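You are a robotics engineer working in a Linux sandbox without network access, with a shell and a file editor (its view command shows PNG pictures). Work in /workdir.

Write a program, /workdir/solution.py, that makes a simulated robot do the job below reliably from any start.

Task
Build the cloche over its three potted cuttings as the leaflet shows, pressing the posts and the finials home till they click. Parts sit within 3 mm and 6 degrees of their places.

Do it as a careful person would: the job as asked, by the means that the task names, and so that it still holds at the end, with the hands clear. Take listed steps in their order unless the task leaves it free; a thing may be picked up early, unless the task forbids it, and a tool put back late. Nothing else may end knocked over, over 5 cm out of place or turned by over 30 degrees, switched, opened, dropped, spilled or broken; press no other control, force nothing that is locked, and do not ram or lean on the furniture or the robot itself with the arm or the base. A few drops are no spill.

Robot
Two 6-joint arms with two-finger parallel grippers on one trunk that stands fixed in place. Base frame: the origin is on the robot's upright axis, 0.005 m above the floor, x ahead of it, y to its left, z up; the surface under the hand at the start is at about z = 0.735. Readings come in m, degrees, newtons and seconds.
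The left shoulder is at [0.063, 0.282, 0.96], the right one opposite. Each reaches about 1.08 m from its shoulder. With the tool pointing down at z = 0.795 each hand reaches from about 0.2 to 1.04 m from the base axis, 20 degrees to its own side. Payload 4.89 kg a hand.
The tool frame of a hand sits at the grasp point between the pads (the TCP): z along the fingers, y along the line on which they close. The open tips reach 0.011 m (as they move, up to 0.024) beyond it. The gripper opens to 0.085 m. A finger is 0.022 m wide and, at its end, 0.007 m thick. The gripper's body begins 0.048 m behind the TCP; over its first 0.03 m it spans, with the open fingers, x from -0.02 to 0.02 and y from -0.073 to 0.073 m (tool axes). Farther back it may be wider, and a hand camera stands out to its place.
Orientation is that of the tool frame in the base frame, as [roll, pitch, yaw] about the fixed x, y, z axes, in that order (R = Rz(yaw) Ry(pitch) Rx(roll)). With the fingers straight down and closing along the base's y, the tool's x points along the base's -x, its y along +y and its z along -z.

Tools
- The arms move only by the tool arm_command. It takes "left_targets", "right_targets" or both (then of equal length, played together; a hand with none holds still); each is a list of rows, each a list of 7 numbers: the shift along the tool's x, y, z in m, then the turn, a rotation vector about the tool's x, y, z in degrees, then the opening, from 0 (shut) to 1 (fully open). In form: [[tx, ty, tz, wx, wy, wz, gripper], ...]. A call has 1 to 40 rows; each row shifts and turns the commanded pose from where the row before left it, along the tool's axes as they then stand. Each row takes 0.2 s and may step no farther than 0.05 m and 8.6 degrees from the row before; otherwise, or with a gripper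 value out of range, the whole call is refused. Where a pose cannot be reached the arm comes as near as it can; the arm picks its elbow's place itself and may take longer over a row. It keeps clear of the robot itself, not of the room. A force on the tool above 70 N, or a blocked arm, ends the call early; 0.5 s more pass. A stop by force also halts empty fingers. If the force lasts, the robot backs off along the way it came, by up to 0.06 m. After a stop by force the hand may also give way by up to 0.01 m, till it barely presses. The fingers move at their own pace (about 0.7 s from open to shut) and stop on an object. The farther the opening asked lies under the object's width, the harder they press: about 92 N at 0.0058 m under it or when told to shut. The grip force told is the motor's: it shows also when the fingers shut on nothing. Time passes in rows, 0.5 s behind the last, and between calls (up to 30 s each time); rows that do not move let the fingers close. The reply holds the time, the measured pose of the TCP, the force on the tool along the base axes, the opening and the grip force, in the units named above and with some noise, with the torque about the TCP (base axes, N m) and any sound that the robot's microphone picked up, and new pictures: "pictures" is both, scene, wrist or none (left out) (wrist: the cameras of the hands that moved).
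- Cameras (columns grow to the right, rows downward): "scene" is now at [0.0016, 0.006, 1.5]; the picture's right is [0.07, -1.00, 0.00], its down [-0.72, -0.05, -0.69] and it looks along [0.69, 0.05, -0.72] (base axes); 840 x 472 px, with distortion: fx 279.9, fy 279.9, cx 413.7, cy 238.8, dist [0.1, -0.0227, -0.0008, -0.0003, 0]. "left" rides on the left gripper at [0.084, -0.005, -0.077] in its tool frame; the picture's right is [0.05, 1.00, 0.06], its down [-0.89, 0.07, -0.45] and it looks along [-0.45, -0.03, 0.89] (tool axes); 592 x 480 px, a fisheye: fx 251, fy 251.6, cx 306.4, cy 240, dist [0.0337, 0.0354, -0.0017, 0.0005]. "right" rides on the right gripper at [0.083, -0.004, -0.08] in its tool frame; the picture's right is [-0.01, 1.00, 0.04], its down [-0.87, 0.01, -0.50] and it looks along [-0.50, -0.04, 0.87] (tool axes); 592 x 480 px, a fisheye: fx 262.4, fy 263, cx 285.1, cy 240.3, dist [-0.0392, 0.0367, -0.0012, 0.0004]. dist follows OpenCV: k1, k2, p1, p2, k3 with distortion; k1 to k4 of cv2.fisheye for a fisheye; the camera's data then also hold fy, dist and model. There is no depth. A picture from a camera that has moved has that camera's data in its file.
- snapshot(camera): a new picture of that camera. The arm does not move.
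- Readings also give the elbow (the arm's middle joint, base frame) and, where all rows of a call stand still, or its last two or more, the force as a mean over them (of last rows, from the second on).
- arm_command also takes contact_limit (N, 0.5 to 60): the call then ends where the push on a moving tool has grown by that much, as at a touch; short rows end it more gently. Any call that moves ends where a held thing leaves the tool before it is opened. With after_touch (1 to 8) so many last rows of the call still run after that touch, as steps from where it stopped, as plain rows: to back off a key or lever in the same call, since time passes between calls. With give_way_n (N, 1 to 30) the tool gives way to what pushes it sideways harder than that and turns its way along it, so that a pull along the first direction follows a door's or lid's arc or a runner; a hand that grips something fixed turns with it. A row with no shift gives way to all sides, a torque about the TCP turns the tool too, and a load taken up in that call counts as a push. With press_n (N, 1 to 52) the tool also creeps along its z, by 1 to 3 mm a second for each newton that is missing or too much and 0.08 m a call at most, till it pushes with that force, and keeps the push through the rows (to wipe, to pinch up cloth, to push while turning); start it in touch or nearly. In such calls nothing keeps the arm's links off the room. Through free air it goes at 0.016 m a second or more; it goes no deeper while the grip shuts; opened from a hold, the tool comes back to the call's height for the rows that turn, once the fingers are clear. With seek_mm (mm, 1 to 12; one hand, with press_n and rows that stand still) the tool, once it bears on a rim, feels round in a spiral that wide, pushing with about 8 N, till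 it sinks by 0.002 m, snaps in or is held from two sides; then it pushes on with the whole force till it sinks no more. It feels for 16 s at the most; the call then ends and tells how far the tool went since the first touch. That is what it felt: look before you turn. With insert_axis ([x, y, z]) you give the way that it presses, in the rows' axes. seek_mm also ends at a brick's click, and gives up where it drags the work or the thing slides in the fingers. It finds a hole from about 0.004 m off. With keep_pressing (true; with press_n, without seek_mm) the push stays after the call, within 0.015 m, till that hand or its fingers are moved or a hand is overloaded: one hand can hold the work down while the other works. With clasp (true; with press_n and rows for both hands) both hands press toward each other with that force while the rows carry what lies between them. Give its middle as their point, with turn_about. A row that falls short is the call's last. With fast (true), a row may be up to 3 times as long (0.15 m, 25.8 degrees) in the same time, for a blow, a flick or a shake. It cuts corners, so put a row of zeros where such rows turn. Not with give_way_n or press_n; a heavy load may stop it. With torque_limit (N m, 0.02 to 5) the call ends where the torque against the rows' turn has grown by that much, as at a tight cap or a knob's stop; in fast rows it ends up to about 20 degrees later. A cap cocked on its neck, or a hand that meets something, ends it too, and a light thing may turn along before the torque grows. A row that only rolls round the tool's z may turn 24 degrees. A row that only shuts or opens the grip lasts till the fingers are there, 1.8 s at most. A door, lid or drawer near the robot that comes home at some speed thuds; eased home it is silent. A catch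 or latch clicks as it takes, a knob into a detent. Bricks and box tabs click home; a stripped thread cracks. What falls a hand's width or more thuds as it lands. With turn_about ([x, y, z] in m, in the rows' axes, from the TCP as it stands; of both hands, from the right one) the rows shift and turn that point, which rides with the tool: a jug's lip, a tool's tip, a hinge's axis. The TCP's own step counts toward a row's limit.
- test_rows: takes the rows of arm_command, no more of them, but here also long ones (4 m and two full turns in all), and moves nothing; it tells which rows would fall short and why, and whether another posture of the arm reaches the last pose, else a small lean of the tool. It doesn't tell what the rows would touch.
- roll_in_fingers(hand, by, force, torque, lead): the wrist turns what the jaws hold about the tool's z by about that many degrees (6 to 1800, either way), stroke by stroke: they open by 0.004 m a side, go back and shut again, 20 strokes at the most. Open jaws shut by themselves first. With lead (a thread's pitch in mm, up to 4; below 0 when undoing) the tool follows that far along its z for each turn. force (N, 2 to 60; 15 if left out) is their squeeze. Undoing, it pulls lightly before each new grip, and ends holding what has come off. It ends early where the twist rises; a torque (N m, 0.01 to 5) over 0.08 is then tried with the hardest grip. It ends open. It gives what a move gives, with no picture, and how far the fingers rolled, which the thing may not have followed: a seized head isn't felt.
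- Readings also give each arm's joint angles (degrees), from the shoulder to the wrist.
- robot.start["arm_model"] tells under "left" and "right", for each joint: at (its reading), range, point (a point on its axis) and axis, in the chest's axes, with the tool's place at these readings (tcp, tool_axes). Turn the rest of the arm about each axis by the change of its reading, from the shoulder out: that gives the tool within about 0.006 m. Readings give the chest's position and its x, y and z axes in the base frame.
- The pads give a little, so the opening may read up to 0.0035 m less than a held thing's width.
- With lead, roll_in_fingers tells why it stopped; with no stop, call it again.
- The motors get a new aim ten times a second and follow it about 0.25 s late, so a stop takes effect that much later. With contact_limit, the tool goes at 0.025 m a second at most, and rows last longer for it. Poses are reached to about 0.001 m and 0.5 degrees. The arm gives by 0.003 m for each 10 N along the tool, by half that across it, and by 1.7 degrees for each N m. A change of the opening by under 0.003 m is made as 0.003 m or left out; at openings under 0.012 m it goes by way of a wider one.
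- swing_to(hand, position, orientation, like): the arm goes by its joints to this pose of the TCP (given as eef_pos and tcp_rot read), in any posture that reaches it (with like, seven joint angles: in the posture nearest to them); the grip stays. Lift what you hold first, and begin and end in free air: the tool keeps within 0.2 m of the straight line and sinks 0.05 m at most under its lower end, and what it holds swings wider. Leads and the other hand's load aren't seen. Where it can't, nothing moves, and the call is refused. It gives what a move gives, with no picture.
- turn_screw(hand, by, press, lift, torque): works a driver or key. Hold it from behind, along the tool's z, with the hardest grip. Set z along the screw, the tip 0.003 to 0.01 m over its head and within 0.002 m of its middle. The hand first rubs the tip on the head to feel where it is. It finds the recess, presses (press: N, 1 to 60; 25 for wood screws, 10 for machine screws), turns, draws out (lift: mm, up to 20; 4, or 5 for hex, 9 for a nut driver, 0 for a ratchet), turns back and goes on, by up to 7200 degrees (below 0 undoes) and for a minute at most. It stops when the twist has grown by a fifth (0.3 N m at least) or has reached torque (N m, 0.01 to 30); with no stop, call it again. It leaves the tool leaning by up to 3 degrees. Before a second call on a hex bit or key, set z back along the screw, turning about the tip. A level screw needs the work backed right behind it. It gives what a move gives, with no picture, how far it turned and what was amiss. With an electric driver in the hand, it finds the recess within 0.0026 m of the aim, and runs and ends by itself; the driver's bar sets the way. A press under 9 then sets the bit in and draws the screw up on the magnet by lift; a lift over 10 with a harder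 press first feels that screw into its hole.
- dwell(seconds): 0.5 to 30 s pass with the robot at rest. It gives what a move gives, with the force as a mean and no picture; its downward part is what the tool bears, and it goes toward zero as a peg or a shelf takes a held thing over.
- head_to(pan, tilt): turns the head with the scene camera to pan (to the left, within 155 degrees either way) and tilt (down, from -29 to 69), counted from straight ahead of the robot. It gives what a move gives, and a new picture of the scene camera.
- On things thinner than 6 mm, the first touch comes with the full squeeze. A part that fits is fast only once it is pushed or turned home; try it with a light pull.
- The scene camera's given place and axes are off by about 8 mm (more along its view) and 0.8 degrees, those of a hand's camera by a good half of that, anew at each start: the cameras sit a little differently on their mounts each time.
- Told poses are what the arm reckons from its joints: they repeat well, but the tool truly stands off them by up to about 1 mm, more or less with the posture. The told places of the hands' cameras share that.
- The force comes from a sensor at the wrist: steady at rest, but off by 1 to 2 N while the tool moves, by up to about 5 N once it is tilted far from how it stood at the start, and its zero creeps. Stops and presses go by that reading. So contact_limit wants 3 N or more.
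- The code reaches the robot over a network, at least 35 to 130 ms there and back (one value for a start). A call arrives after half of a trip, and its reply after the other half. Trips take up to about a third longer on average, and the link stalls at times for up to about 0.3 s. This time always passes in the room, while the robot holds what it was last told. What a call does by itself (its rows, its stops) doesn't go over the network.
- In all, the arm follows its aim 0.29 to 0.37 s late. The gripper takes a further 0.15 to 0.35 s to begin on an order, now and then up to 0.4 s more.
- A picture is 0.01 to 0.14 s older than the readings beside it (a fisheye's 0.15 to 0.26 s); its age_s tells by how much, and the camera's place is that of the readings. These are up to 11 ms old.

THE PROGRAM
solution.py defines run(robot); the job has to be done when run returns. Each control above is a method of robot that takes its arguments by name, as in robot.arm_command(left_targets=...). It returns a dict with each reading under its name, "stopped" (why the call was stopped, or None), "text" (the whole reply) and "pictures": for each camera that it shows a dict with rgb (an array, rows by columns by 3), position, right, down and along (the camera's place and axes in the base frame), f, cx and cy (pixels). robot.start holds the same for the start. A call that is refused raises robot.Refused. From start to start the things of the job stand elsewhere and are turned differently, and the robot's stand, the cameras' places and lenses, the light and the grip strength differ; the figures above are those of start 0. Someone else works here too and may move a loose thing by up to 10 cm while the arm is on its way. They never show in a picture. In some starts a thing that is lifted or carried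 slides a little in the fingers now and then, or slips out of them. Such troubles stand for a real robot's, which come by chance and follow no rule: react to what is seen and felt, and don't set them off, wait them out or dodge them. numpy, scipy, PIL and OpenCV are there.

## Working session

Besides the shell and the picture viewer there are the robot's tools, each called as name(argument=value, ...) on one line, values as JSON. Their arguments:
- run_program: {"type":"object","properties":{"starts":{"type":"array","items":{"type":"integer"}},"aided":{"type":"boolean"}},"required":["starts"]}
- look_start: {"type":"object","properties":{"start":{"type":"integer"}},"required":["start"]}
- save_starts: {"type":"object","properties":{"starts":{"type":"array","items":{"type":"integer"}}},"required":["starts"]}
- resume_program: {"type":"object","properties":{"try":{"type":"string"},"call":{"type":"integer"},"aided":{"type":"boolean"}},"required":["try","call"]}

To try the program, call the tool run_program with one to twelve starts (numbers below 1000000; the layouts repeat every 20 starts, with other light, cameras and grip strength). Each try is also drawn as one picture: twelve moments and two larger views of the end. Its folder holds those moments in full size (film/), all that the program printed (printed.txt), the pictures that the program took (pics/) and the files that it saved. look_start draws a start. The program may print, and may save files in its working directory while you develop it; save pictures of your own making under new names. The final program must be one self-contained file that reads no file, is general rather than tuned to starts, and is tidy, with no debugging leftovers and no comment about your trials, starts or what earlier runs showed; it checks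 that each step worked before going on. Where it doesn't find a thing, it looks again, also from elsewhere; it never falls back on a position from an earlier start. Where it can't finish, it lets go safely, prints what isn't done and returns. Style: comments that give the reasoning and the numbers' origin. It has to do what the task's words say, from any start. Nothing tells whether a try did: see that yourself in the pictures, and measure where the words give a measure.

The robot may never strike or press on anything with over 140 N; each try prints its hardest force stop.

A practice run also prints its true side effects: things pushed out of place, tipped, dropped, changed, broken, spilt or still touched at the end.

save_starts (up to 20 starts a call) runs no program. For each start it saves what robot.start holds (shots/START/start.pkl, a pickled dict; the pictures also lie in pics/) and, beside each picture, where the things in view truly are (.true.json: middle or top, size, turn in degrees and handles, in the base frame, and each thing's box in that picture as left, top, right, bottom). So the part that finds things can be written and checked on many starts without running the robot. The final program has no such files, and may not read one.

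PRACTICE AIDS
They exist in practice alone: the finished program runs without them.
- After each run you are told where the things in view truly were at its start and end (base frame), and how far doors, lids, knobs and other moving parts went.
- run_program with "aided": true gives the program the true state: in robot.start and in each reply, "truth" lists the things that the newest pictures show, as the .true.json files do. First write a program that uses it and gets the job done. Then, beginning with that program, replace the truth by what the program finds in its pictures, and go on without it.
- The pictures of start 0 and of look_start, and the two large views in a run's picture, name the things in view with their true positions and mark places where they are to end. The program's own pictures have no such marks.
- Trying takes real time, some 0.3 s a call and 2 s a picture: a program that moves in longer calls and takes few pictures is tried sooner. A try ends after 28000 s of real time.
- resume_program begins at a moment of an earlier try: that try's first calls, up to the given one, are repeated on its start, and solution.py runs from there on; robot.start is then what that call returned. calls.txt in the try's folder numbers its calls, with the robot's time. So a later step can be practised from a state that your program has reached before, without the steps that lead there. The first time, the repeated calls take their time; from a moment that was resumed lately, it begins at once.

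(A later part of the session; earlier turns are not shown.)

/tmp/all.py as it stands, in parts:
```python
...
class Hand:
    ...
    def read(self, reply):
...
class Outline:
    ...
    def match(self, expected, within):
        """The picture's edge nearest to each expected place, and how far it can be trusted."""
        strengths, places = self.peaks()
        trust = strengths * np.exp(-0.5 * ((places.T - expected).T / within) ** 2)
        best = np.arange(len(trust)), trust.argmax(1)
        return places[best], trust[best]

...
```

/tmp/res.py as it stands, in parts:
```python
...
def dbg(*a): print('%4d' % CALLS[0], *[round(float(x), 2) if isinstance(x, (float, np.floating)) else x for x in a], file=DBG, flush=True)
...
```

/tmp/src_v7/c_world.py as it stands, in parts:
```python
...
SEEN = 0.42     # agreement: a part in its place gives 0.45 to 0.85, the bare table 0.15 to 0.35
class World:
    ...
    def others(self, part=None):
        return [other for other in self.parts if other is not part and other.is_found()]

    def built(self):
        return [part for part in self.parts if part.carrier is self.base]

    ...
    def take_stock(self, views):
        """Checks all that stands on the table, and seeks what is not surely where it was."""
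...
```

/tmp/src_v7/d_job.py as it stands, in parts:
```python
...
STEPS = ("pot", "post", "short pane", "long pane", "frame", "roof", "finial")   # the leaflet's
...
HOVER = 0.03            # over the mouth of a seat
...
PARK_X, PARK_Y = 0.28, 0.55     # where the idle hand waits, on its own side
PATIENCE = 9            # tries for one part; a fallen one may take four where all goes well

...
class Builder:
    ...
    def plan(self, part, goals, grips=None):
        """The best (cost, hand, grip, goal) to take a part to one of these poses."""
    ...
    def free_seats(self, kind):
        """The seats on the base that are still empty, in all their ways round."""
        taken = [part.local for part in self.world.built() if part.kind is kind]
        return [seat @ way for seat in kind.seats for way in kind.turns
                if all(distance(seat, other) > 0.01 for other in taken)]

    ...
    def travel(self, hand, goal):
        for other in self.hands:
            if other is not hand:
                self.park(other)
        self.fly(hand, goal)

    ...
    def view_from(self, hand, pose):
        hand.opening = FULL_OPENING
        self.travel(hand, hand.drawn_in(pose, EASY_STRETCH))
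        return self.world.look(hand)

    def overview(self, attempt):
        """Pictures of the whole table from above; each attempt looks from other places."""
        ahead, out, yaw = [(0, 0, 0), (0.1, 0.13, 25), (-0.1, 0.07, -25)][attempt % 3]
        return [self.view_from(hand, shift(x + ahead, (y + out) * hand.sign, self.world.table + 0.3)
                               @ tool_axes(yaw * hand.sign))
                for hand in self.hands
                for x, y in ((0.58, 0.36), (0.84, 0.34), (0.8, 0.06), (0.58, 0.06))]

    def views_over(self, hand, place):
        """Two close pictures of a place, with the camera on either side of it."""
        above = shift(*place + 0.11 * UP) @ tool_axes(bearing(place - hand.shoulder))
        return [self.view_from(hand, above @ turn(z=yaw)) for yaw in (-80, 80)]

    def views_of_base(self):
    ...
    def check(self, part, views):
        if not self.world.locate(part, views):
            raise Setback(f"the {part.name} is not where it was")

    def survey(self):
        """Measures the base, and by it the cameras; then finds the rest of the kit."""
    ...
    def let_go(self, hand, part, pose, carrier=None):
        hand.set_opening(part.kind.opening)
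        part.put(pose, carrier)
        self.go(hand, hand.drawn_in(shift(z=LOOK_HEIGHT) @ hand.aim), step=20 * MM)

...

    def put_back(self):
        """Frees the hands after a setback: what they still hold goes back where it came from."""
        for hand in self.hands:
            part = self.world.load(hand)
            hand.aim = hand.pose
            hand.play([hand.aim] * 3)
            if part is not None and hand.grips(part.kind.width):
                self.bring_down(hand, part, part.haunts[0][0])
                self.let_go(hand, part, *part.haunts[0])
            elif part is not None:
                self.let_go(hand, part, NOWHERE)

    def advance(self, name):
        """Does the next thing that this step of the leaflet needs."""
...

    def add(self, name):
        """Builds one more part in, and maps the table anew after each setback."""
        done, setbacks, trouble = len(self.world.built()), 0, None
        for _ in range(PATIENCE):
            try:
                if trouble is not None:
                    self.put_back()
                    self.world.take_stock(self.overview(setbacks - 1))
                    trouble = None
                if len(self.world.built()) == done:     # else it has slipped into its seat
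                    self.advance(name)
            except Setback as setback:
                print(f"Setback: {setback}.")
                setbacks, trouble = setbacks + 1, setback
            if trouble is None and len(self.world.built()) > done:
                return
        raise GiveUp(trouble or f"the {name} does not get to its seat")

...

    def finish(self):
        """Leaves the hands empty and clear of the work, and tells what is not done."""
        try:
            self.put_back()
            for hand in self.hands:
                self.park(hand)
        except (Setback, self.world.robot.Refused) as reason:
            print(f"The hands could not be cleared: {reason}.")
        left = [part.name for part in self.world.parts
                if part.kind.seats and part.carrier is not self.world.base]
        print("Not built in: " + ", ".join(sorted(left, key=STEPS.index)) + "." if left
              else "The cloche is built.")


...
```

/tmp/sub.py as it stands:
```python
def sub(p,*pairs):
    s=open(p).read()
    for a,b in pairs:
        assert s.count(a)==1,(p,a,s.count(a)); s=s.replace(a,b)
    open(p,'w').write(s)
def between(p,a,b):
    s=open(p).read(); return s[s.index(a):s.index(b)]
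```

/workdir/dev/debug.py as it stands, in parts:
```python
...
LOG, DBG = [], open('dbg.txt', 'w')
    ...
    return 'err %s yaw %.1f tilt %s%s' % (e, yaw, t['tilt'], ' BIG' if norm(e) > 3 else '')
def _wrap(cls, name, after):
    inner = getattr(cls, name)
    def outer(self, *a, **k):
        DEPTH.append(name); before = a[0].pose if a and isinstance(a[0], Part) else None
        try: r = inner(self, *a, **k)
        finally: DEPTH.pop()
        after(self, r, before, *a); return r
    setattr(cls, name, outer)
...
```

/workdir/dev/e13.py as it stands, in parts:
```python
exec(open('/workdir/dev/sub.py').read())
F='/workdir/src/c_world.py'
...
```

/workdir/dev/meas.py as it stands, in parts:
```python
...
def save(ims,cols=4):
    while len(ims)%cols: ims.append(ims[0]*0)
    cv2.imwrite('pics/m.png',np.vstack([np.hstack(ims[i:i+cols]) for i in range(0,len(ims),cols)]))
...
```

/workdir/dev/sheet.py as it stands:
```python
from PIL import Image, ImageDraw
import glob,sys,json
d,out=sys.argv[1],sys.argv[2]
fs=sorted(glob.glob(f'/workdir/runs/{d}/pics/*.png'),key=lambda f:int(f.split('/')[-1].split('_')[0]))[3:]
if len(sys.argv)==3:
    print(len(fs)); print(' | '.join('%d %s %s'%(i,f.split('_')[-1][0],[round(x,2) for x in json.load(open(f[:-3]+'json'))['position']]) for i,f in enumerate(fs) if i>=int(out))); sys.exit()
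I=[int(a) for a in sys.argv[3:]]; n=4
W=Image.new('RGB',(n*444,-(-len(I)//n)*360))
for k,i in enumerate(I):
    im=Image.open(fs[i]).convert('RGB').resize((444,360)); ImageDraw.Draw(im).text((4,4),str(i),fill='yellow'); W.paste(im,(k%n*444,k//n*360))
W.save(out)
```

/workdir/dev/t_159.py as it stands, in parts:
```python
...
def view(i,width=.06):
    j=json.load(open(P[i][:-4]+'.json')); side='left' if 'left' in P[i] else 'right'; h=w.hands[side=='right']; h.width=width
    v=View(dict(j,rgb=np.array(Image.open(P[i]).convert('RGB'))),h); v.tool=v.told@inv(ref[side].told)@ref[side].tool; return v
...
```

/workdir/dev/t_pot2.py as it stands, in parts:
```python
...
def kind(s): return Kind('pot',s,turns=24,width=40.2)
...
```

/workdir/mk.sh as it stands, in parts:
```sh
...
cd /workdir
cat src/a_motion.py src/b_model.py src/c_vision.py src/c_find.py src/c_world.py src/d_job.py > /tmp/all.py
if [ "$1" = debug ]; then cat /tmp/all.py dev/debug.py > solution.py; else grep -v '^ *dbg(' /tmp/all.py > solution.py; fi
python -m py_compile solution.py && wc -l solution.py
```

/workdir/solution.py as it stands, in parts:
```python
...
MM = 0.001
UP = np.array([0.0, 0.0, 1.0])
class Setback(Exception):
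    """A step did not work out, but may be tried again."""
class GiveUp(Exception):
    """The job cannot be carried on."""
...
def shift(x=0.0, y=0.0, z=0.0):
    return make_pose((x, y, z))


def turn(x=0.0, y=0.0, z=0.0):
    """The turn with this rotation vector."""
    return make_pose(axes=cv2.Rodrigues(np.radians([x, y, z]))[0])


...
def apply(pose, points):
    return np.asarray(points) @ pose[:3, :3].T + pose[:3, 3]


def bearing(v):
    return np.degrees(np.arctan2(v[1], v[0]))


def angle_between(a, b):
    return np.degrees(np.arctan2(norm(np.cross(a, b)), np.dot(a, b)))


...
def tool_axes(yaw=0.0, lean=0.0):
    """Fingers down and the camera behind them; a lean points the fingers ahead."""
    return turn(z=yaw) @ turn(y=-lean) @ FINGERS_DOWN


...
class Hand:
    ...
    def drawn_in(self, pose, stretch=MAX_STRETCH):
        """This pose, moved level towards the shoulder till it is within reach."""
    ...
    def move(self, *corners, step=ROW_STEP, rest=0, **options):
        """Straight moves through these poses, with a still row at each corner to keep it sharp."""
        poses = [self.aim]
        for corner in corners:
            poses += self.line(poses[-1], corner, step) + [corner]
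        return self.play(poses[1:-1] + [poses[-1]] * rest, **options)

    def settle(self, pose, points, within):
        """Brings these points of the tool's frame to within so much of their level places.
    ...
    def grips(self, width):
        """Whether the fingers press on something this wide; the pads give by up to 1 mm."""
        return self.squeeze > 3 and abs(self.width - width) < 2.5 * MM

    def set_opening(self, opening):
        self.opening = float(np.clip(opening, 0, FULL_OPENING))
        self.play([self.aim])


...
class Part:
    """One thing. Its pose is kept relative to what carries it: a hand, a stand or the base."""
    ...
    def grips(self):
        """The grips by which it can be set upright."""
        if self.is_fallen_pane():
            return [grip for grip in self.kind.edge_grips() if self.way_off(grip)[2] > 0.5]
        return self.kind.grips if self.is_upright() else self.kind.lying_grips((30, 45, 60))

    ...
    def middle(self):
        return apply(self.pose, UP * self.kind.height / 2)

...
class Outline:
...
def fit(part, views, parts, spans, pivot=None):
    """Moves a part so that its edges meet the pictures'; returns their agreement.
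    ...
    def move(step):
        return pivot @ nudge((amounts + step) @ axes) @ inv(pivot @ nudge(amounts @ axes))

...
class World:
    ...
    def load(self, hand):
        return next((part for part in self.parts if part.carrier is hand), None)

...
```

View /tmp/s274.png

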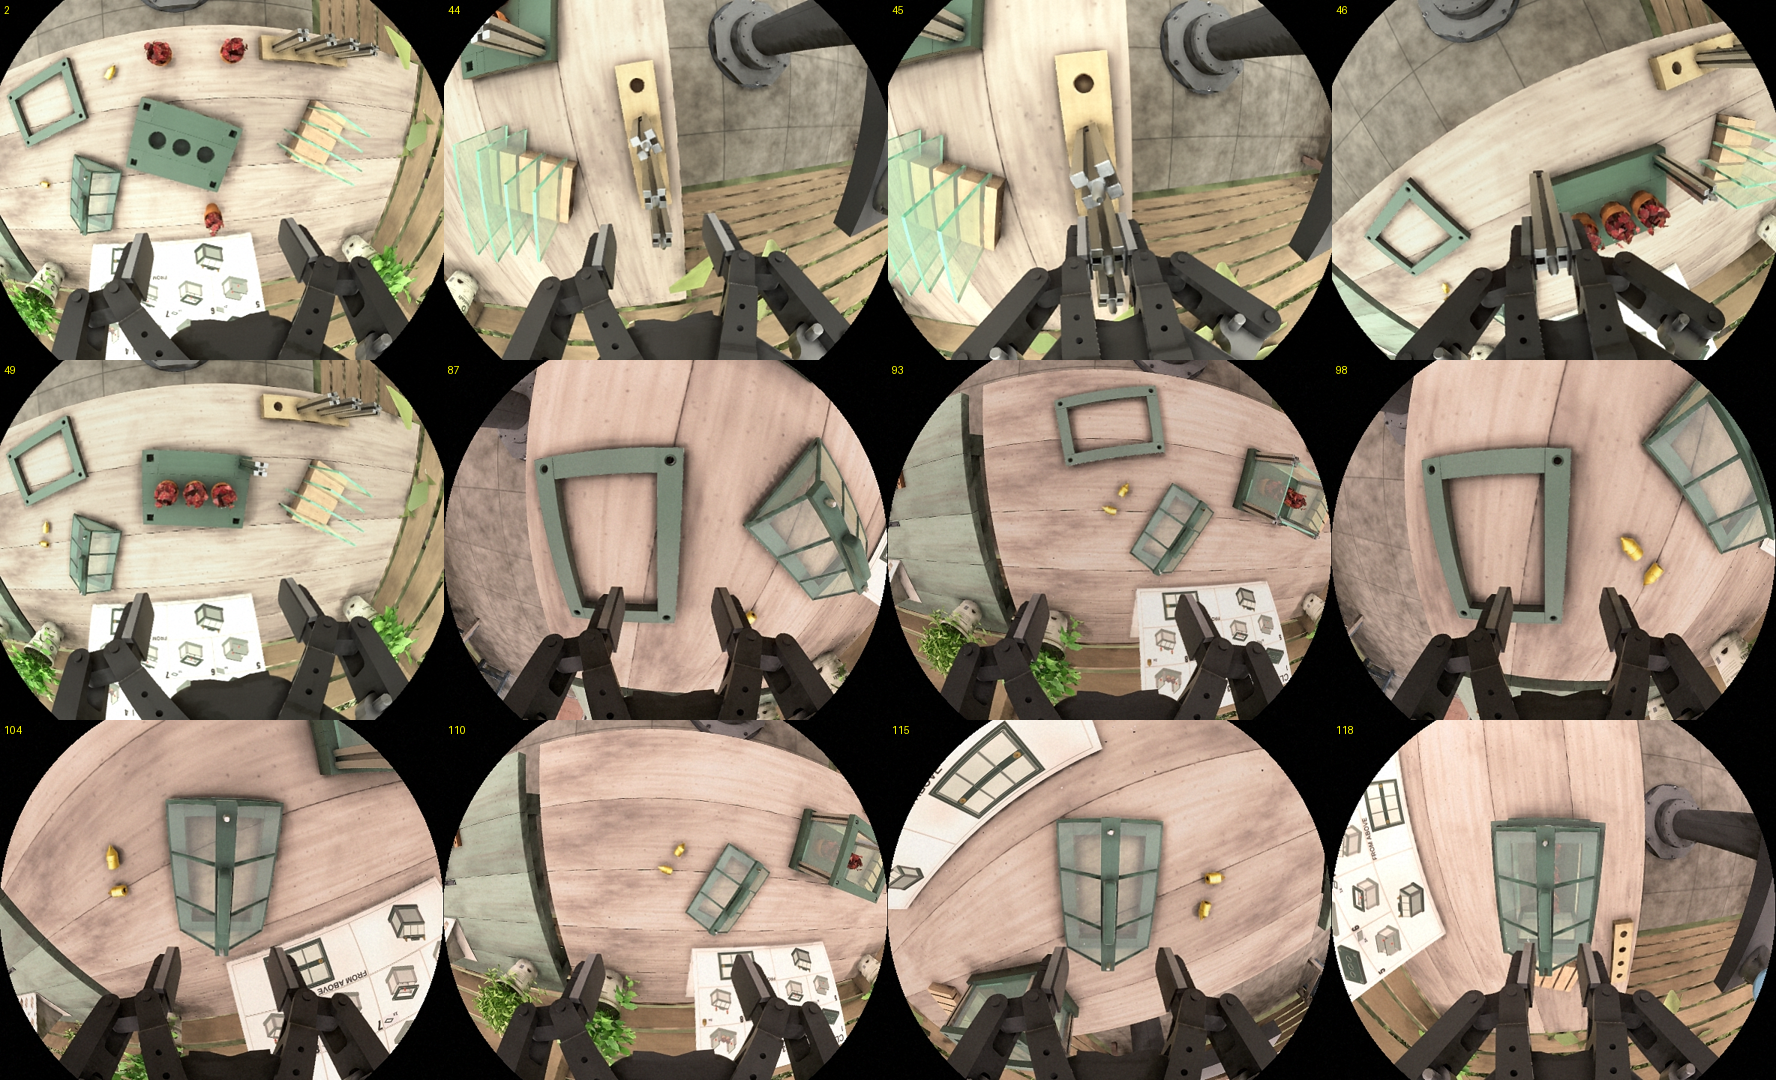

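```bash
cd /workdir && python dev/sheet.py 044_start274 43 | cut -c1-520; grep -l " TOP " runs/*/dbg.txt | head; for f in $(grep -l " TOP " runs/*/dbg.txt | head -4); do grep -B12 -m1 " TOP " $f | grep "grip\|push" | cut -c1-100; done; python - <<'E'
import glob,re
out=[]
for f in glob.glob('/workdir/runs/*/dbg.txt'):
    g=None;best=0;G=None
    for l in open(f):
        m=re.match(r' *\d+ grip (post|finial) \w+ [\d.]+ ([\d.]+)',l)
        if m: g=float(m[2])
        m=re.match(r' *\d+ +push \[(.*?)\]',l)
        if m and g:
            r=float(m[1].split()[2])/g
            if r>best: best,G=r,g
    if G: out.append((round(best,2),G,f.split('/')[3]))
print(sorted(out)[::-1][:12])
E
```

```text
131
43 l [0.65, 0.17, 1.0] | 44 l [0.62, 0.23, 0.99] | 45 l [0.62, 0.23, 0.93] | 46 l [0.58, 0.02, 0.98] | 47 l [0.5, 0.35, 1.11] | 48 l [0.76, 0.33, 1.11] | 49 l [0.71, 0.06, 1.12] | 50 l [0.5, 0.05, 1.11] | 51 r [0.5, -0.37, 1.11] | 52 r [0.76, -0.35, 1.11] | 53 r [0.71, -0.07, 1.11] | 54 r [0.5, -0.07, 1.11] | 55 l [0.59, 0.23, 1.05] | 56 l [0.62, 0.39, 1.05] | 57 l [0.62, 0.22, 0.99] | 58 l [0.62, 0.22, 0.93] | 59 l [0.62, -0.02, 0.98] | 60 l [0.62, -0.02, 1.0] | 61 l [0.54, 0.23, 0.99] | 62 l [0.54, 0.23, 0.93] | 
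runs/017_start22/dbg.txt
runs/018_start22/dbg.txt
runs/019_start55/dbg.txt
runs/028_start41/dbg.txt
runs/028_start44/dbg.txt
runs/029_start46/dbg.txt
runs/032_start159/dbg.txt
runs/034_start159/dbg.txt
runs/037_start231/dbg.txt
runs/039_start213/dbg.txt
 555   push [0.4 1.  1.2] 986.7 []
 556   push [-0.   0.4  6.6] 986.4 []
 557   push [-0.5  0.2 12.2] 986.3 []
 558   push [-1.1 -0.3 17.6] 986.1 []
 559   push [-0.  -0.2 24.7] 986.0 []
 560   push [ 0.1  0.3 29.9] 985.8 []
 561   push [ 2.4  1.6 35.3] 985.2 []
 562   push [ 0.6 -0.3 41.4] 985.1 []
 563   push [-0.7  0.1 46.3] 985.2 []
 564   push [-0.6 -0.7 52.9] 985.1 []
 565   push [-0.1 -0.6 55. ] 985.0 []
 566   push [-1.4 -0.6 56.7] 985.1 []
 548   push [-0.5 -1.6 19.5] [ 0.1 -0.1 -0.2] []
 549   push [-0.6 -1.9 25. ] [ 0.1  0.  -0.3] []
 550   push [-0.3  0.2 28.2] [ 0.1 -0.1 -3.1] []
 556   push [-0.2 -0.1  2.1] [0. 0. 0.] []
 557   push [-0.8 -0.5  7.5] [ 0.1  0.1 -0.4] []
 558   push [-1.3 -1.  13.3] [ 0.1  0.3 -0.5] []
 559   push [-0.3 -0.9 19. ] [-0.3  0.4 -0.6] []
 560   push [-0.7  0.  25.7] [ 0.   0.  -0.7] []
 561   push [-0.2  0.3 30.3] [-0.1 -0.2 -0.8] []
 562   push [ 1.2 -0.2 35.5] [ 1.3  0.5 -1.5] []
 563   push [-0.7 -2.8 41.4] [-0.4 -0.1 -2.2] ['snap']
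 395   push [-1.5  0.4 13.1] [ 0.4 -0.1 -0.1] []
 396   push [-1.  -1.7 20.4] [ 0.4  0.  -0.2] []
 397   push [ 0.9 -0.1 24.4] [ 0.1 -0.1 -1. ] []
 398   push [-0.  -0.8 25.1] [ 0.3 -0.1 -4.9] []
 404   push [-0.9 -0.2  1.6] [0. 0. 0.] []
 405   push [-0.2  0.4  7.2] [-0.3 -0.2 -0.2] []
 406   push [-1.4 -0.2 14.1] [ 0.1  0.  -0.5] []
 407   push [-1.  -0.3 20.4] [-0.2  0.1 -0.7] []
 408   push [-1.4  0.1 28.2] [ 0.  -0.4 -0.9] []
 409   push [-0.9 -0.1 34. ] [ 0.6  0.7 -1.1] []
 410   push [-1.3  0.3 38.9] [-0.1 -0.1 -1.9] ['snap']
 572   push [-1.7 -2.1 20.8] [ 0.3  0.  -0.2] []
 573   push [-2.  -0.6 24.4] [ 0.3 -0.2 -1.9] []
 574   push [ 0.4 -0.8 24.6] [ 0.2  0.1 -5.3] []
 580   push [-0.2  0.1  1.2] [0. 0. 0.] []
 581   push [-1.  -0.4  7.3] [ 0.2  0.1 -0.4] []
 582   push [-0.6 -0.9 13.3] [-0.1  0.3 -0.5] []
 583   push [-1.9 -0.4 19.2] [ 0.5 -0.1 -0.7] []
 584   push [-0.3 -0.3 26.3] [-0.1 -0.1 -0.8] []
 585   push [-1.3 -0.6 32. ] [ 0.3  0.  -0.9] []
 586   push [-0.2 -0.6 39. ] [ 0.4  0.6 -1. ] []
 587   push [-0.7 -1.1 44.5] [-0.4 -0.2 -1.8] ['snap']
[(2.02, 28.5, '015_start22'), (1.96, 28.9, '017_start22'), (1.42, 29.2, '018_start22'), (1.37, 22.0, '032_start159'), (1.34, 21.9, '034_start159'), (1.33, 23.6, '039_start201'), (1.33, 23.5, '036_start201'), (1.32, 24.0, '042_start201'), (1.31, 32.2, '039_start213'), (1.26, 22.2, '021_start62'), (1.23, 37.6, '029_start46'), (1.21, 29.5, '025_start22')]
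```

```bash
cd /workdir && cat > dev/t_end.py <<'E'
import numpy as np
# base; 3 pots; 2 short; 2 long; frame; roof; 4 posts; 2 finials  (x y z yaw), as told by run 044
D={270:"737 42 744 99;738 42 783 0;730 93 783 0;746 -8 783 0;723 130 810 9;751 -46 810 9;678 33 810 -81;796 51 810 -81;737 41 872 -81;738 43 912 -81;665 120 809 -81;781 139 809 99;809 -36 809 -81;693 -55 809 99;725 120 947 0;750 -35 947 0",
271:"583 264 758 -83;589 215 794 0;576 312 794 0;583 263 794 0;572 347 820 7;593 180 820 -173;527 256 820 97;638 270 820 97;583 264 879 97;582 263 917 97;628 354 819 97;538 174 819 98;649 187 819 8;517 340 819 -173;592 189 950 0;572 337 950 0",
272:"619 70 756 -107;620 70 793 0;605 24 793 0;634 116 793 0;644 150 818 163;595 -9 818 163;672 54 818 73;566 86 818 73;619 70 877 -107;620 69 914 73;696 133 817 -17;541 6 817 163;648 -26 817 -107;590 165 817 -17;599 -2 947 0;641 140 947 0",
274:"772 53 747 -98;772 53 784 0;779 101 784 0;767 5 784 0;761 -29 810 -8;785 137 810 -8;828 46 810 -98;717 62 810 -98;773 53 868 82;773 53 906 83;816 -38 809 82;705 -22 809 82;840 128 809 -9;729 144 809 82;763 -20 940 0;783 127 940 0",
275:"735 -69 756 -1;786 -70 793 0;686 -68 793 0;736 -70 793 0;649 -66 820 89;821 -70 820 89;734 -126 820 179;736 -11 820 -1;736 -68 880 179;735 -69 918 179;820 -128 819 179;823 -13 819 179;648 -124 819 178;651 -9 819 -2;659 -67 953 0;812 -70 953 0",
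276:"737 72 745 -74;737 73 782 0;724 119 782 0;751 25 782 0;714 155 809 16;759 -10 809 16;682 57 809 -74;792 89 809 -74;737 72 868 -74;738 73 907 -74;705 -25 808 16;659 139 808 16;768 170 808 106;815 6 808 -164;759 0 941 0;718 146 941 0",
277:"705 46 743 -81;698 94 780 0;714 -2 780 0;706 46 780 0;719 -38 806 9;693 129 806 9;761 54 806 -81;650 37 806 -81;706 46 865 -81;706 45 903 99;774 -29 805 99;747 138 805 -81;663 -46 805 9;636 120 805 -81;694 119 937 0;719 -29 937 0",
278:"743 43 746 -103;743 44 784 0;733 -6 784 0;754 92 784 0;762 127 811 167;724 -42 811 167;800 29 811 77;687 56 811 77;744 43 872 -103;744 42 911 77;780 -55 810 77;819 115 810 -13;667 -28 810 167;706 141 810 -13;727 -33 946 0;762 117 946 0",
279:"737 103 747 -14;736 104 785 0;689 115 785 0;785 90 785 0;654 124 811 -104;820 83 811 -104;723 48 811 166;751 158 811 166;737 103 871 166;737 103 909 166;640 69 810 -104;833 137 810 166;668 179 810 -14;806 27 810 -104;663 122 944 0;811 85 944 0"}
N=['pot']*3+['short']*2+['long']*2+['frame','roof']+['post']*4+['finial']*2
S={'pot':[(0,0,49.8),(49.4,0,49.8)],'short':[(85.9,0,76.25)],'long':[(0,57.3,76.25)],'frame':[(0,0,136.6)],'roof':[(0,0,174.75)],'post':[(85.9,57.3,75.25)],'finial':[(76.3,0,209.45)]}
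for s,t in D.items():
    A=np.array([r.split() for r in t.split(';')],float); b=A[0]; a=np.radians(b[3]); R=np.array([[np.cos(a),-np.sin(a),0],[np.sin(a),np.cos(a),0],[0,0,1]])
    L=abs((A[1:,:3]-b[:3])@R); k=np.linalg.norm(L[9:13,:2],axis=1).mean()/np.hypot(85.9,57.3)
    e=[min(np.linalg.norm(l-k*(np.array(q)-[0,0,12.35])) for q in S[n]) for l,n in zip(L,N)]
    y=[abs((r[3]-b[3]+45)%90-45) for r,n in zip(A[1:],N) if n not in('pot','finial')]
    print(s,'scale %.3f worst %.1f mm (%s), %.0f deg'%(k,max(e),N[np.argmax(e)],max(y)))
E
python dev/t_end.py; cmp solution.py runs/044_start270/solution.py && cmp solution.py runs/043_start260/solution.py && echo same; grep -n -i "dbg\|truth\|pickle\|open(\|trial\|debug\|earlier run\|start [0-9]" solution.py; grep -h "^Setback" runs/04[34]_start*/printed.txt | sed 's/row [0-9]*/row N/' | sort | uniq -c; for s in 043_start263 043_start267 044_start270 044_start271 044_start272; do echo $s; python - $s <<'E'
import glob,json,sys
fs=sorted(glob.glob(f'/workdir/runs/{sys.argv[1]}/pics/*.png'),key=lambda f:int(f.split('/')[-1].split('_')[0]))[3:]
P=[json.load(open(f[:-3]+'json'))['position'] for f in fs]
print([i for i,p in enumerate(P) if i and max(abs(a-b) for a,b in zip(p[:2],P[0][:2]))<.012 and abs(p[2]-P[0][2])<.03],len(P))
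E
done
```

```text
270 scale 1.030 worst 1.6 mm (roof), 0 deg
271 scale 0.976 worst 2.2 mm (finial), 1 deg
272 scale 0.968 worst 2.1 mm (finial), 0 deg
274 scale 0.977 worst 1.8 mm (pot), 1 deg
275 scale 1.002 worst 1.6 mm (pot), 1 deg
276 scale 0.992 worst 2.3 mm (finial), 0 deg
277 scale 0.981 worst 2.6 mm (finial), 0 deg
278 scale 1.013 worst 2.1 mm (finial), 0 deg
279 scale 0.992 worst 1.6 mm (pot), 0 deg
same
      7 Setback: no hand can take the short pane to its place.
      1 Setback: the base is not where it was.
      2 Setback: the fingers met something on their way to the frame.
      2 Setback: the fingers shut to 0.0 mm on the finial.
      2 Setback: the fingers shut to 0.0 mm on the roof.
      1 Setback: the fingers shut to 16.0 mm on the roof.
      1 Setback: the finial has slipped out of the fingers.
      4 Setback: the finial is not where it was.
      1 Setback: the left arm was stopped: stopped in row N (left hand): the held thing left the tool; the commanded pose is now the measured one.
      4 Setback: the right arm was stopped: stopped in row N (right hand): the held thing left the tool; the commanded pose is now the measured one.
      1 Setback: the short pane is not to be seen.
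043_start263
[81] 109
043_start267
[62] 109
044_start270
[87] 109
044_start271
[92] 108
044_start272
[84] 104
```

```bash
cd /workdir && export OMP_NUM_THREADS=1 && cat > dev/t_end2.py <<'E'
import glob,pickle,numpy as np
np.set_printoptions(precision=1,suppress=True,linewidth=200)
out=[]
for f in sorted(glob.glob('/workdir/runs/0[234]*/log.pkl')):
    try: L=pickle.load(open(f,'rb'))
    except Exception: continue
    if 'is built' not in open(f[:-7]+'printed.txt').read(): continue
    T=L[-1].get('truth') or []
    g=lambda n:np.array([t['centre'] for t in T if n in t['name']]).reshape(-1,3)*1e3
    P,F,S,Lg,B=g('post'),g('finial'),g('short'),g('long'),g('base')
    if len(P)!=4 or len(F)<1 or not len(g('roof')) or not len(g('frame')): continue
    c=np.vstack([P]+[x for x in (S,Lg) if len(x)==2]+[B])[:,:2].mean(0)
    ax=np.linalg.svd(P[:,:2]-c)[2]; k=np.linalg.norm(P[:,:2]-c,axis=1).mean()/np.hypot(85.9,57.3)
    l=(F[:,:2]-c)@ax.T; e=np.linalg.norm(abs(l)-[76.3*k,0],axis=1)
    out.append((e.max(),np.linalg.norm(g('roof')[0,:2]-c),np.linalg.norm(g('frame')[0,:2]-c)))
out=np.array(out); print(len(out))
for n,col in zip(('finial','roof','frame'),out.T): print(n,'mean %.1f'%col.mean(),np.sort(col)[::-1][:10])
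E
python dev/t_end2.py; python - <<'E'
from PIL import Image, ImageDraw
import glob
W=Image.new('RGB',(5*296,2*240))
for k,(s,i) in enumerate([('043_start263',81),('043_start267',62),('044_start270',87),('044_start271',92),('044_start272',84)]):
    fs=sorted(glob.glob(f'/workdir/runs/{s}/pics/*.png'),key=lambda f:int(f.split('/')[-1].split('_')[0]))[3:]
    for r,j in enumerate((i-1,i+6)):
        im=Image.open(fs[j]).convert('RGB').crop((120,80,470,380) if r==0 else (0,0,592,480)).resize((296,240)); ImageDraw.Draw(im).text((4,4),s[-3:],fill='yellow'); W.paste(im,(k*296,r*240))
W.save('/tmp/slips.png')
E
```

```text
21
finial mean 1.9 [3.2 2.9 2.9 2.5 2.4 2.4 2.3 2.1 2.  1.9]
roof mean 1.6 [2.9 2.8 2.3 2.2 2.2 2.1 2.1 2.  1.8 1.7]
frame mean 0.6 [1.4 1.1 1.  1.  1.  0.9 0.9 0.8 0.8 0.7]
```

View /tmp/slips.png

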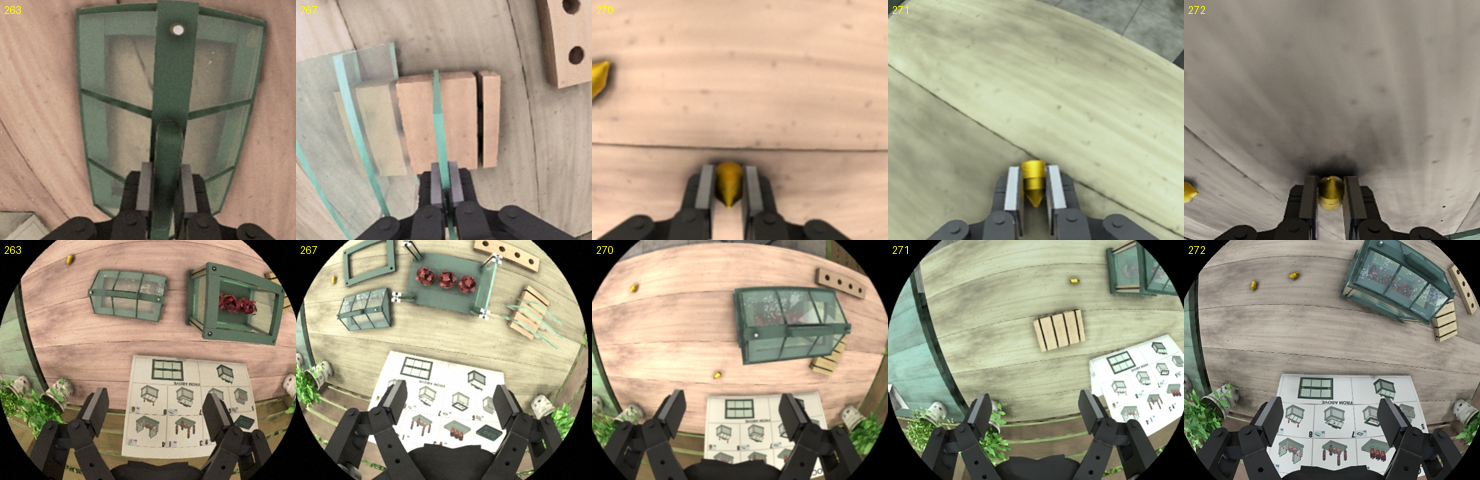

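```bash
cd /workdir && export OMP_NUM_THREADS=1 && cat > dev/t_end3.py <<'E'
import glob,pickle,sys,numpy as np
np.set_printoptions(precision=1,suppress=True,linewidth=200,sign=' ',floatmode='fixed')
first=True
for f in sorted(glob.glob('/workdir/runs/%s*/log.pkl'%sys.argv[1])):
    try: L=pickle.load(open(f,'rb'))
    except Exception: continue
    if 'is built' not in open(f[:-7]+'printed.txt').read(): continue
    rows=[]
    for l in L:
        T=l.get('truth') or []
        g=lambda n:np.array([t['centre'] for t in T if n in t['name']]).reshape(-1,3)*1e3
        P,F,S,Lg,B,R,Fr=g('post'),g('finial'),g('short'),g('long'),g('base'),g('roof'),g('frame')
        if not len(B) or not len(R) or not len(Fr) or not 150<R[0,2]-B[0,2]<172 or np.linalg.norm((R-B)[0,:2])>9: continue
        c=np.vstack([x for x,n in ((P,4),(S,2),(Lg,2),(B,1)) if len(x)==n])[:,:2].mean(0)
        a=np.radians([t['yaw'] for t in T if 'base' in t['name']][0]); ax=np.array([[np.cos(a),np.sin(a)],[-np.sin(a),np.cos(a)]])
        n=int(((F[:,2]-B[0,2]>185)&(F[:,2]-B[0,2]<206)).sum())
        if not rows or rows[-1][0]<n: rows.append((n,ax@(Fr[0,:2]-c),ax@(R[0,:2]-c),R[0,:2]-c))
    if rows:
        if first: print([t for t in T if 'roof' in t['name']]); first=False
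        print(f.split('/')[3].ljust(13),' | '.join('%d fr%s rf%s'%r[:3] for r in rows),'world',rows[0][3],rows[-1][3])
E
python dev/t_end3.py '0[234]' | tail -42
```

```text
[{'name': 'cloche roof', 'centre': [0.702, 0.117, 0.916], 'size': [0.184, 0.125, 0.079], 'yaw': -87.0, 'tilt': 0, 'foot_top_z': [0.876, 0.955]}]
021_start23   0 fr[-0.3 -0.9] rf[-0.3 -0.9] | 1 fr[-0.3 -0.9] rf[-1.3 -0.8] | 2 fr[-0.3 -0.9] rf[-1.3 -0.8] world [-0.9  0.2] [-0.9  1.2]
021_start51   0 fr[ 0.8 -0.1] rf[ 0.7 -1.1] | 1 fr[ 0.7 -0.1] rf[ 0.5 -1.1] | 2 fr[ 0.8 -0.1] rf[ 0.5 -2.1] world [-1.0 -0.8] [-2.0 -0.8]
021_start53   0 fr[ 0.9  0.4] rf[ 0.9  0.4] | 1 fr[ 0.9  0.4] rf[ 0.9  0.4] | 2 fr[ 0.9  0.4] rf[ 1.0  1.4] world [ 0.4 -0.9] [ 1.4 -0.9]
021_start61   0 fr[-0.5  0.4] rf[-0.2  1.3] | 1 fr[-0.5  0.4] rf[ 0.1  2.3] | 2 fr[-0.5  0.4] rf[-0.2  1.3] world [ 1.2  0.6] [ 1.2  0.6]
021_start62   0 fr[ 0.0 -0.2] rf[ 0.0 -0.2] | 1 fr[-0.0 -0.4] rf[-0.4 -1.3] | 2 fr[ 0.0 -0.2] rf[-0.3 -1.2] world [-0.2 -0.1] [-1.2 -0.1]
021_start64   0 fr[ 0.0 -0.2] rf[ 0.0 -0.2] | 1 fr[ 0.0 -0.2] rf[-1.0 -0.3] | 2 fr[ 0.0 -0.2] rf[-1.0 -0.3] world [ 0.0 -0.2] [-1.0 -0.2]
021_start66   0 fr[ 0.4  0.6] rf[ 1.4  0.3] | 1 fr[ 0.4  0.6] rf[ 2.3  0.1] | 2 fr[ 0.1 -0.4] rf[ 2.1 -0.9] world [ 0.7 -1.2] [-0.3 -2.2]
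021_start68   0 fr[-0.0  0.4] rf[-1.0  0.4] | 1 fr[-0.0  0.4] rf[-1.0  0.4] | 2 fr[-0.0  0.4] rf[ 1.0  0.5] world [ 0.4  1.0] [ 0.4 -1.0]
028_start41   0 fr[-0.3  0.4] rf[-1.0  1.7] | 1 fr[ 0.5  0.3] rf[ 1.5  0.0] | 2 fr[-0.7 -0.1] rf[-2.2 -1.8] world [ 1.3  1.4] [-2.3  1.7]
028_start50   0 fr[ 0.1 -0.2] rf[ 0.1 -0.2] | 1 fr[ 0.1 -0.2] rf[-0.1 -1.2] | 2 fr[ 0.1 -0.1] rf[-0.1 -1.1] world [ 0.2  0.1] [ 1.1  0.1]
032_start156  0 fr[-0.3  1.0] rf[-0.0  2.0] | 1 fr[-0.3  1.0] rf[ 0.9  1.7] | 2 fr[-0.3  1.0] rf[-0.0  2.0] world [ 1.9  0.6] [ 1.9  0.6]
032_start159  0 fr[ 0.8  0.2] rf[ 1.7  0.5] | 1 fr[ 0.8  0.2] rf[ 1.7  0.5] | 2 fr[ 0.8  0.2] rf[ 0.8  0.2] world [ 1.8  0.0] [ 0.8  0.0]
033_start156  0 fr[-0.9  1.0] rf[-0.6  2.0] | 1 fr[-0.9  1.0] rf[-1.6  2.3] | 2 fr[-0.9  1.0] rf[-1.6  2.3] world [ 1.8  1.1] [ 1.8  2.1]
034_start159  0 fr[ 0.9  0.7] rf[ 0.6  1.7] | 1 fr[-0.1  0.4] rf[ 0.6  1.7] | 2 fr[-0.1  0.4] rf[ 0.6  1.7] world [ 1.0  1.4] [ 1.0  1.4]
037_start220  0 fr[-0.8  0.6] rf[-2.0 -0.1] | 1 fr[-0.8  0.5] rf[-1.5  1.7] | 2 fr[-0.8  0.5] rf[-1.5  1.7] world [-0.7  1.9] [ 1.2  1.9]
037_start221  0 fr[-0.6 -0.9] rf[-0.9 -1.8] | 1 fr[-0.6 -0.9] rf[-0.3  0.1] | 2 fr[-0.6 -0.9] rf[-0.3  0.1] world [-2.0  0.3] [ 0.0  0.3]
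037_start225  0 fr[-0.2  0.3] rf[-0.3 -0.7] | 1 fr[-0.2  0.3] rf[-1.3 -0.6] | 2 fr[-0.2  0.3] rf[-1.3 -1.6] world [-0.2 -0.7] [-1.2 -1.7]
037_start226  0 fr[-0.0  0.4] rf[ 0.2  1.3] | 1 fr[-0.0  0.4] rf[-0.7  1.6] | 2 fr[-0.0  0.4] rf[-0.7  1.6] world [ 1.3  0.1] [ 1.3  1.1]
037_start231  0 fr[-0.1 -0.1] rf[-0.1 -0.1] | 1 fr[-0.1 -0.1] rf[-0.1 -0.1] | 2 fr[-0.1 -0.1] rf[-0.1 -0.1] world [-0.1  0.1] [-0.1  0.1]
039_start201  0 fr[ 0.4  0.1] rf[-0.0  2.3] | 1 fr[ 0.4  0.1] rf[-0.3  1.4] | 2 fr[ 0.4  0.1] rf[-0.3  1.4] world [ 2.2  0.7] [ 1.2  0.7]
039_start213  0 fr[-0.0 -0.7] rf[ 0.1  1.3] | 1 fr[-1.0 -0.6] rf[-1.9  1.5] | 2 fr[-1.0  0.2] rf[-1.9  1.2] world [ 1.3  0.0] [ 1.1  2.0]
```

```bash
cd /workdir && cat > /tmp/e15.py <<'E'
exec(open('/workdir/dev/sub.py').read())
s=open('src/c_world.py').read()
s+='''
    def roof_seat(self, roof, views):
        """Where the roof belongs, by the base's own edges; else the roof stands for the base."""
        bare = Part(self.base.kind, self.base.pose)
        if fit(bare, views, self.others(self.base) + [bare], (4, 4, 0, 0, 0, 2)) < SEEN:
            raise Setback("the base does not show under the roof")
        return bare.pose @ roof.local
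'''
open('src/c_world.py','w').write(s)
p='src/d_job.py'
sub(p,
('''    def views_over(self, hand, place):
        """Two close pictures of a place, with the camera on either side of it."""
        above = shift(*place + 0.11 * UP) @ tool_axes(bearing(place - hand.shoulder))
        return [self.view_from(hand, above @ turn(z=yaw)) for yaw in (-80, 80)]
''','''    def views_over(self, hand, place, aside=0.0):
        """Two close pictures of a place, with the camera on either side of it."""
        above = shift(*place + 0.11 * UP) @ tool_axes(bearing(place - hand.shoulder))
        return [self.view_from(hand, above @ turn(z=yaw) @ shift(aside)) for yaw in (-80, 80)]
'''),
('''PATIENCE = 9 ''','''CENTRED = 1.8 * MM      # the 3 mm that the job allows, less what the cameras may be off
PATIENCE = 9 '''),
('''    def put_back(self):
''','''    def centre_roof(self):
        """Tells whether the roof sits in the middle; if not, eases it there without lifting it.

        It has play in the frame, as that has on the posts, and pressing the finials shifts both.
        """
        world = self.world
        roof = next(part for part in world.built() if part.name == "roof")
        kind, (_, hand, grip, _) = roof.kind, self.plan(roof, [roof.pose])
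        if hand is None:
            raise Setback("no hand can get at the roof")
        views = self.views_over(hand, roof.middle(), 0.08)
        self.check(world.base, views)
        seat = world.roof_seat(roof, views)
        misses = apply(inv(seat) @ roof.pose, kind.feet) - kind.feet
        dbg('ROOF', misses[:, :2].ravel() / MM, _roof(views[0], seat))
        if norm(misses, axis=1).max() < CENTRED:
            return True
        # The pads centre the handle across and square it; along it, the hand has to move it.
        target = seat @ shift(misses[0, 0]) @ grip
        hand.opening = kind.opening
        self.travel(hand, hand.drawn_in(shift(z=HOVER) @ target))
        if hand.move(target, step=4 * MM, contact_limit=5):
            raise Setback("the fingers met something on their way to the roof")
        hand.settle(target, apply(inv(grip), kind.feet), kind.play)
        hand.set_opening(kind.shut)
        if hand.grips(kind.width) and abs(misses[0, 0]) > CENTRED / 2:
            hand.move(seat @ grip)
        dbg('NUDGED', hand.width / MM, (inv(seat) @ hand.pose @ inv(grip))[:3, 3] / MM, hand.force, angle_between(grip[:3, 2], -UP))
        self.let_go(hand, roof, roof.pose, world.base)
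        return False

    def put_back(self):
'''),
(between(p,'    def add(self, name):','    def finish(self):'),
'''    def persist(self, step):
        """Repeats a step till it tells that it is done; maps the table anew after each setback."""
        setbacks, trouble = 0, None
        for _ in range(PATIENCE):
            try:
                if trouble is not None:
                    self.put_back()
                    self.world.take_stock(self.overview(setbacks - 1))
                    trouble = None
                if step():
                    return
            except Setback as setback:
                print(f"Setback: {setback}.")
                setbacks, trouble = setbacks + 1, setback
        raise GiveUp(trouble or "a part does not get to its place")

    def add(self, name):
        """Builds one more part of this name in."""
        done = len(self.world.built())

        def step():
            if len(self.world.built()) == done:     # else it has slipped into its seat
                self.advance(name)
            return len(self.world.built()) > done

        self.persist(step)

    def build(self):
        self.survey()
        for name in STEPS:
            while self.free_seats(self.world.kit[name]):
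                self.add(name)
        self.persist(self.centre_roof)

'''))
s=open('dev/debug.py').read()
s=s.replace("def _wrap(","""def _roof(view, seat):
    T = view.truth or []
    g = lambda n: np.array([t['centre'] for t in T if n in t['name']]).reshape(-1, 3)
    if not len(g('roof')) or not len(g('base')): return ''
    c = np.vstack([x for x, n in ((g('post'), 4), (g('short'), 2), (g('long'), 2), (g('base'), 1)) if len(x) == n]).mean(0)
    return 'true %s frame %s' % tuple(((g(n) - c) @ seat[:3, :2]).ravel() / MM for n in ('roof', 'frame'))
def _wrap(""",1)
open('dev/debug.py','w').write(s)
E
python /tmp/e15.py && cat > dev/roofviews.py <<'E'

# practice only: more views of the finished cloche, and the centring step three times over
_centre, _rounds = Builder.centre_roof, [0]
def _centring(b):
    global CENTRED
    _rounds[0] += 1
    roof = next(p for p in b.world.built() if p.name == 'roof')
    if _rounds[0] == 1:
        hand = b.plan(roof, [roof.pose])[1]
        above = shift(*roof.middle() + 0.11 * UP) @ tool_axes(bearing(roof.middle() - hand.shoulder))
        dbg('EXTRA', len(LOG))
        for yaw in (-135, -90, -45, 0, 45, 90, 135):
            for aside in (0, 0.05, 0.1): b.view_from(hand, above @ turn(z=yaw) @ shift(aside))
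    class _Never(float):
        def __gt__(s, o): return False
        __array_priority__ = 100
        __array_ufunc__ = None
    CENTRED = _Never(1.8 * MM) if _rounds[0] < 4 else 1.8 * MM
    return _centre(b)
Builder.centre_roof = _centring
E
./mk.sh debug && cat dev/roofviews.py >> solution.py && python - <<'E'
import numpy as np
class _Never(float):
    def __gt__(s, o): return False
    __array_priority__ = 100
    __array_ufunc__ = None
print(np.array([0.1]).max() < _Never(1.8), abs(np.array([1.0])[0]) > _Never(1.8)/2)
E
```

```text
2103 solution.py
False True
```

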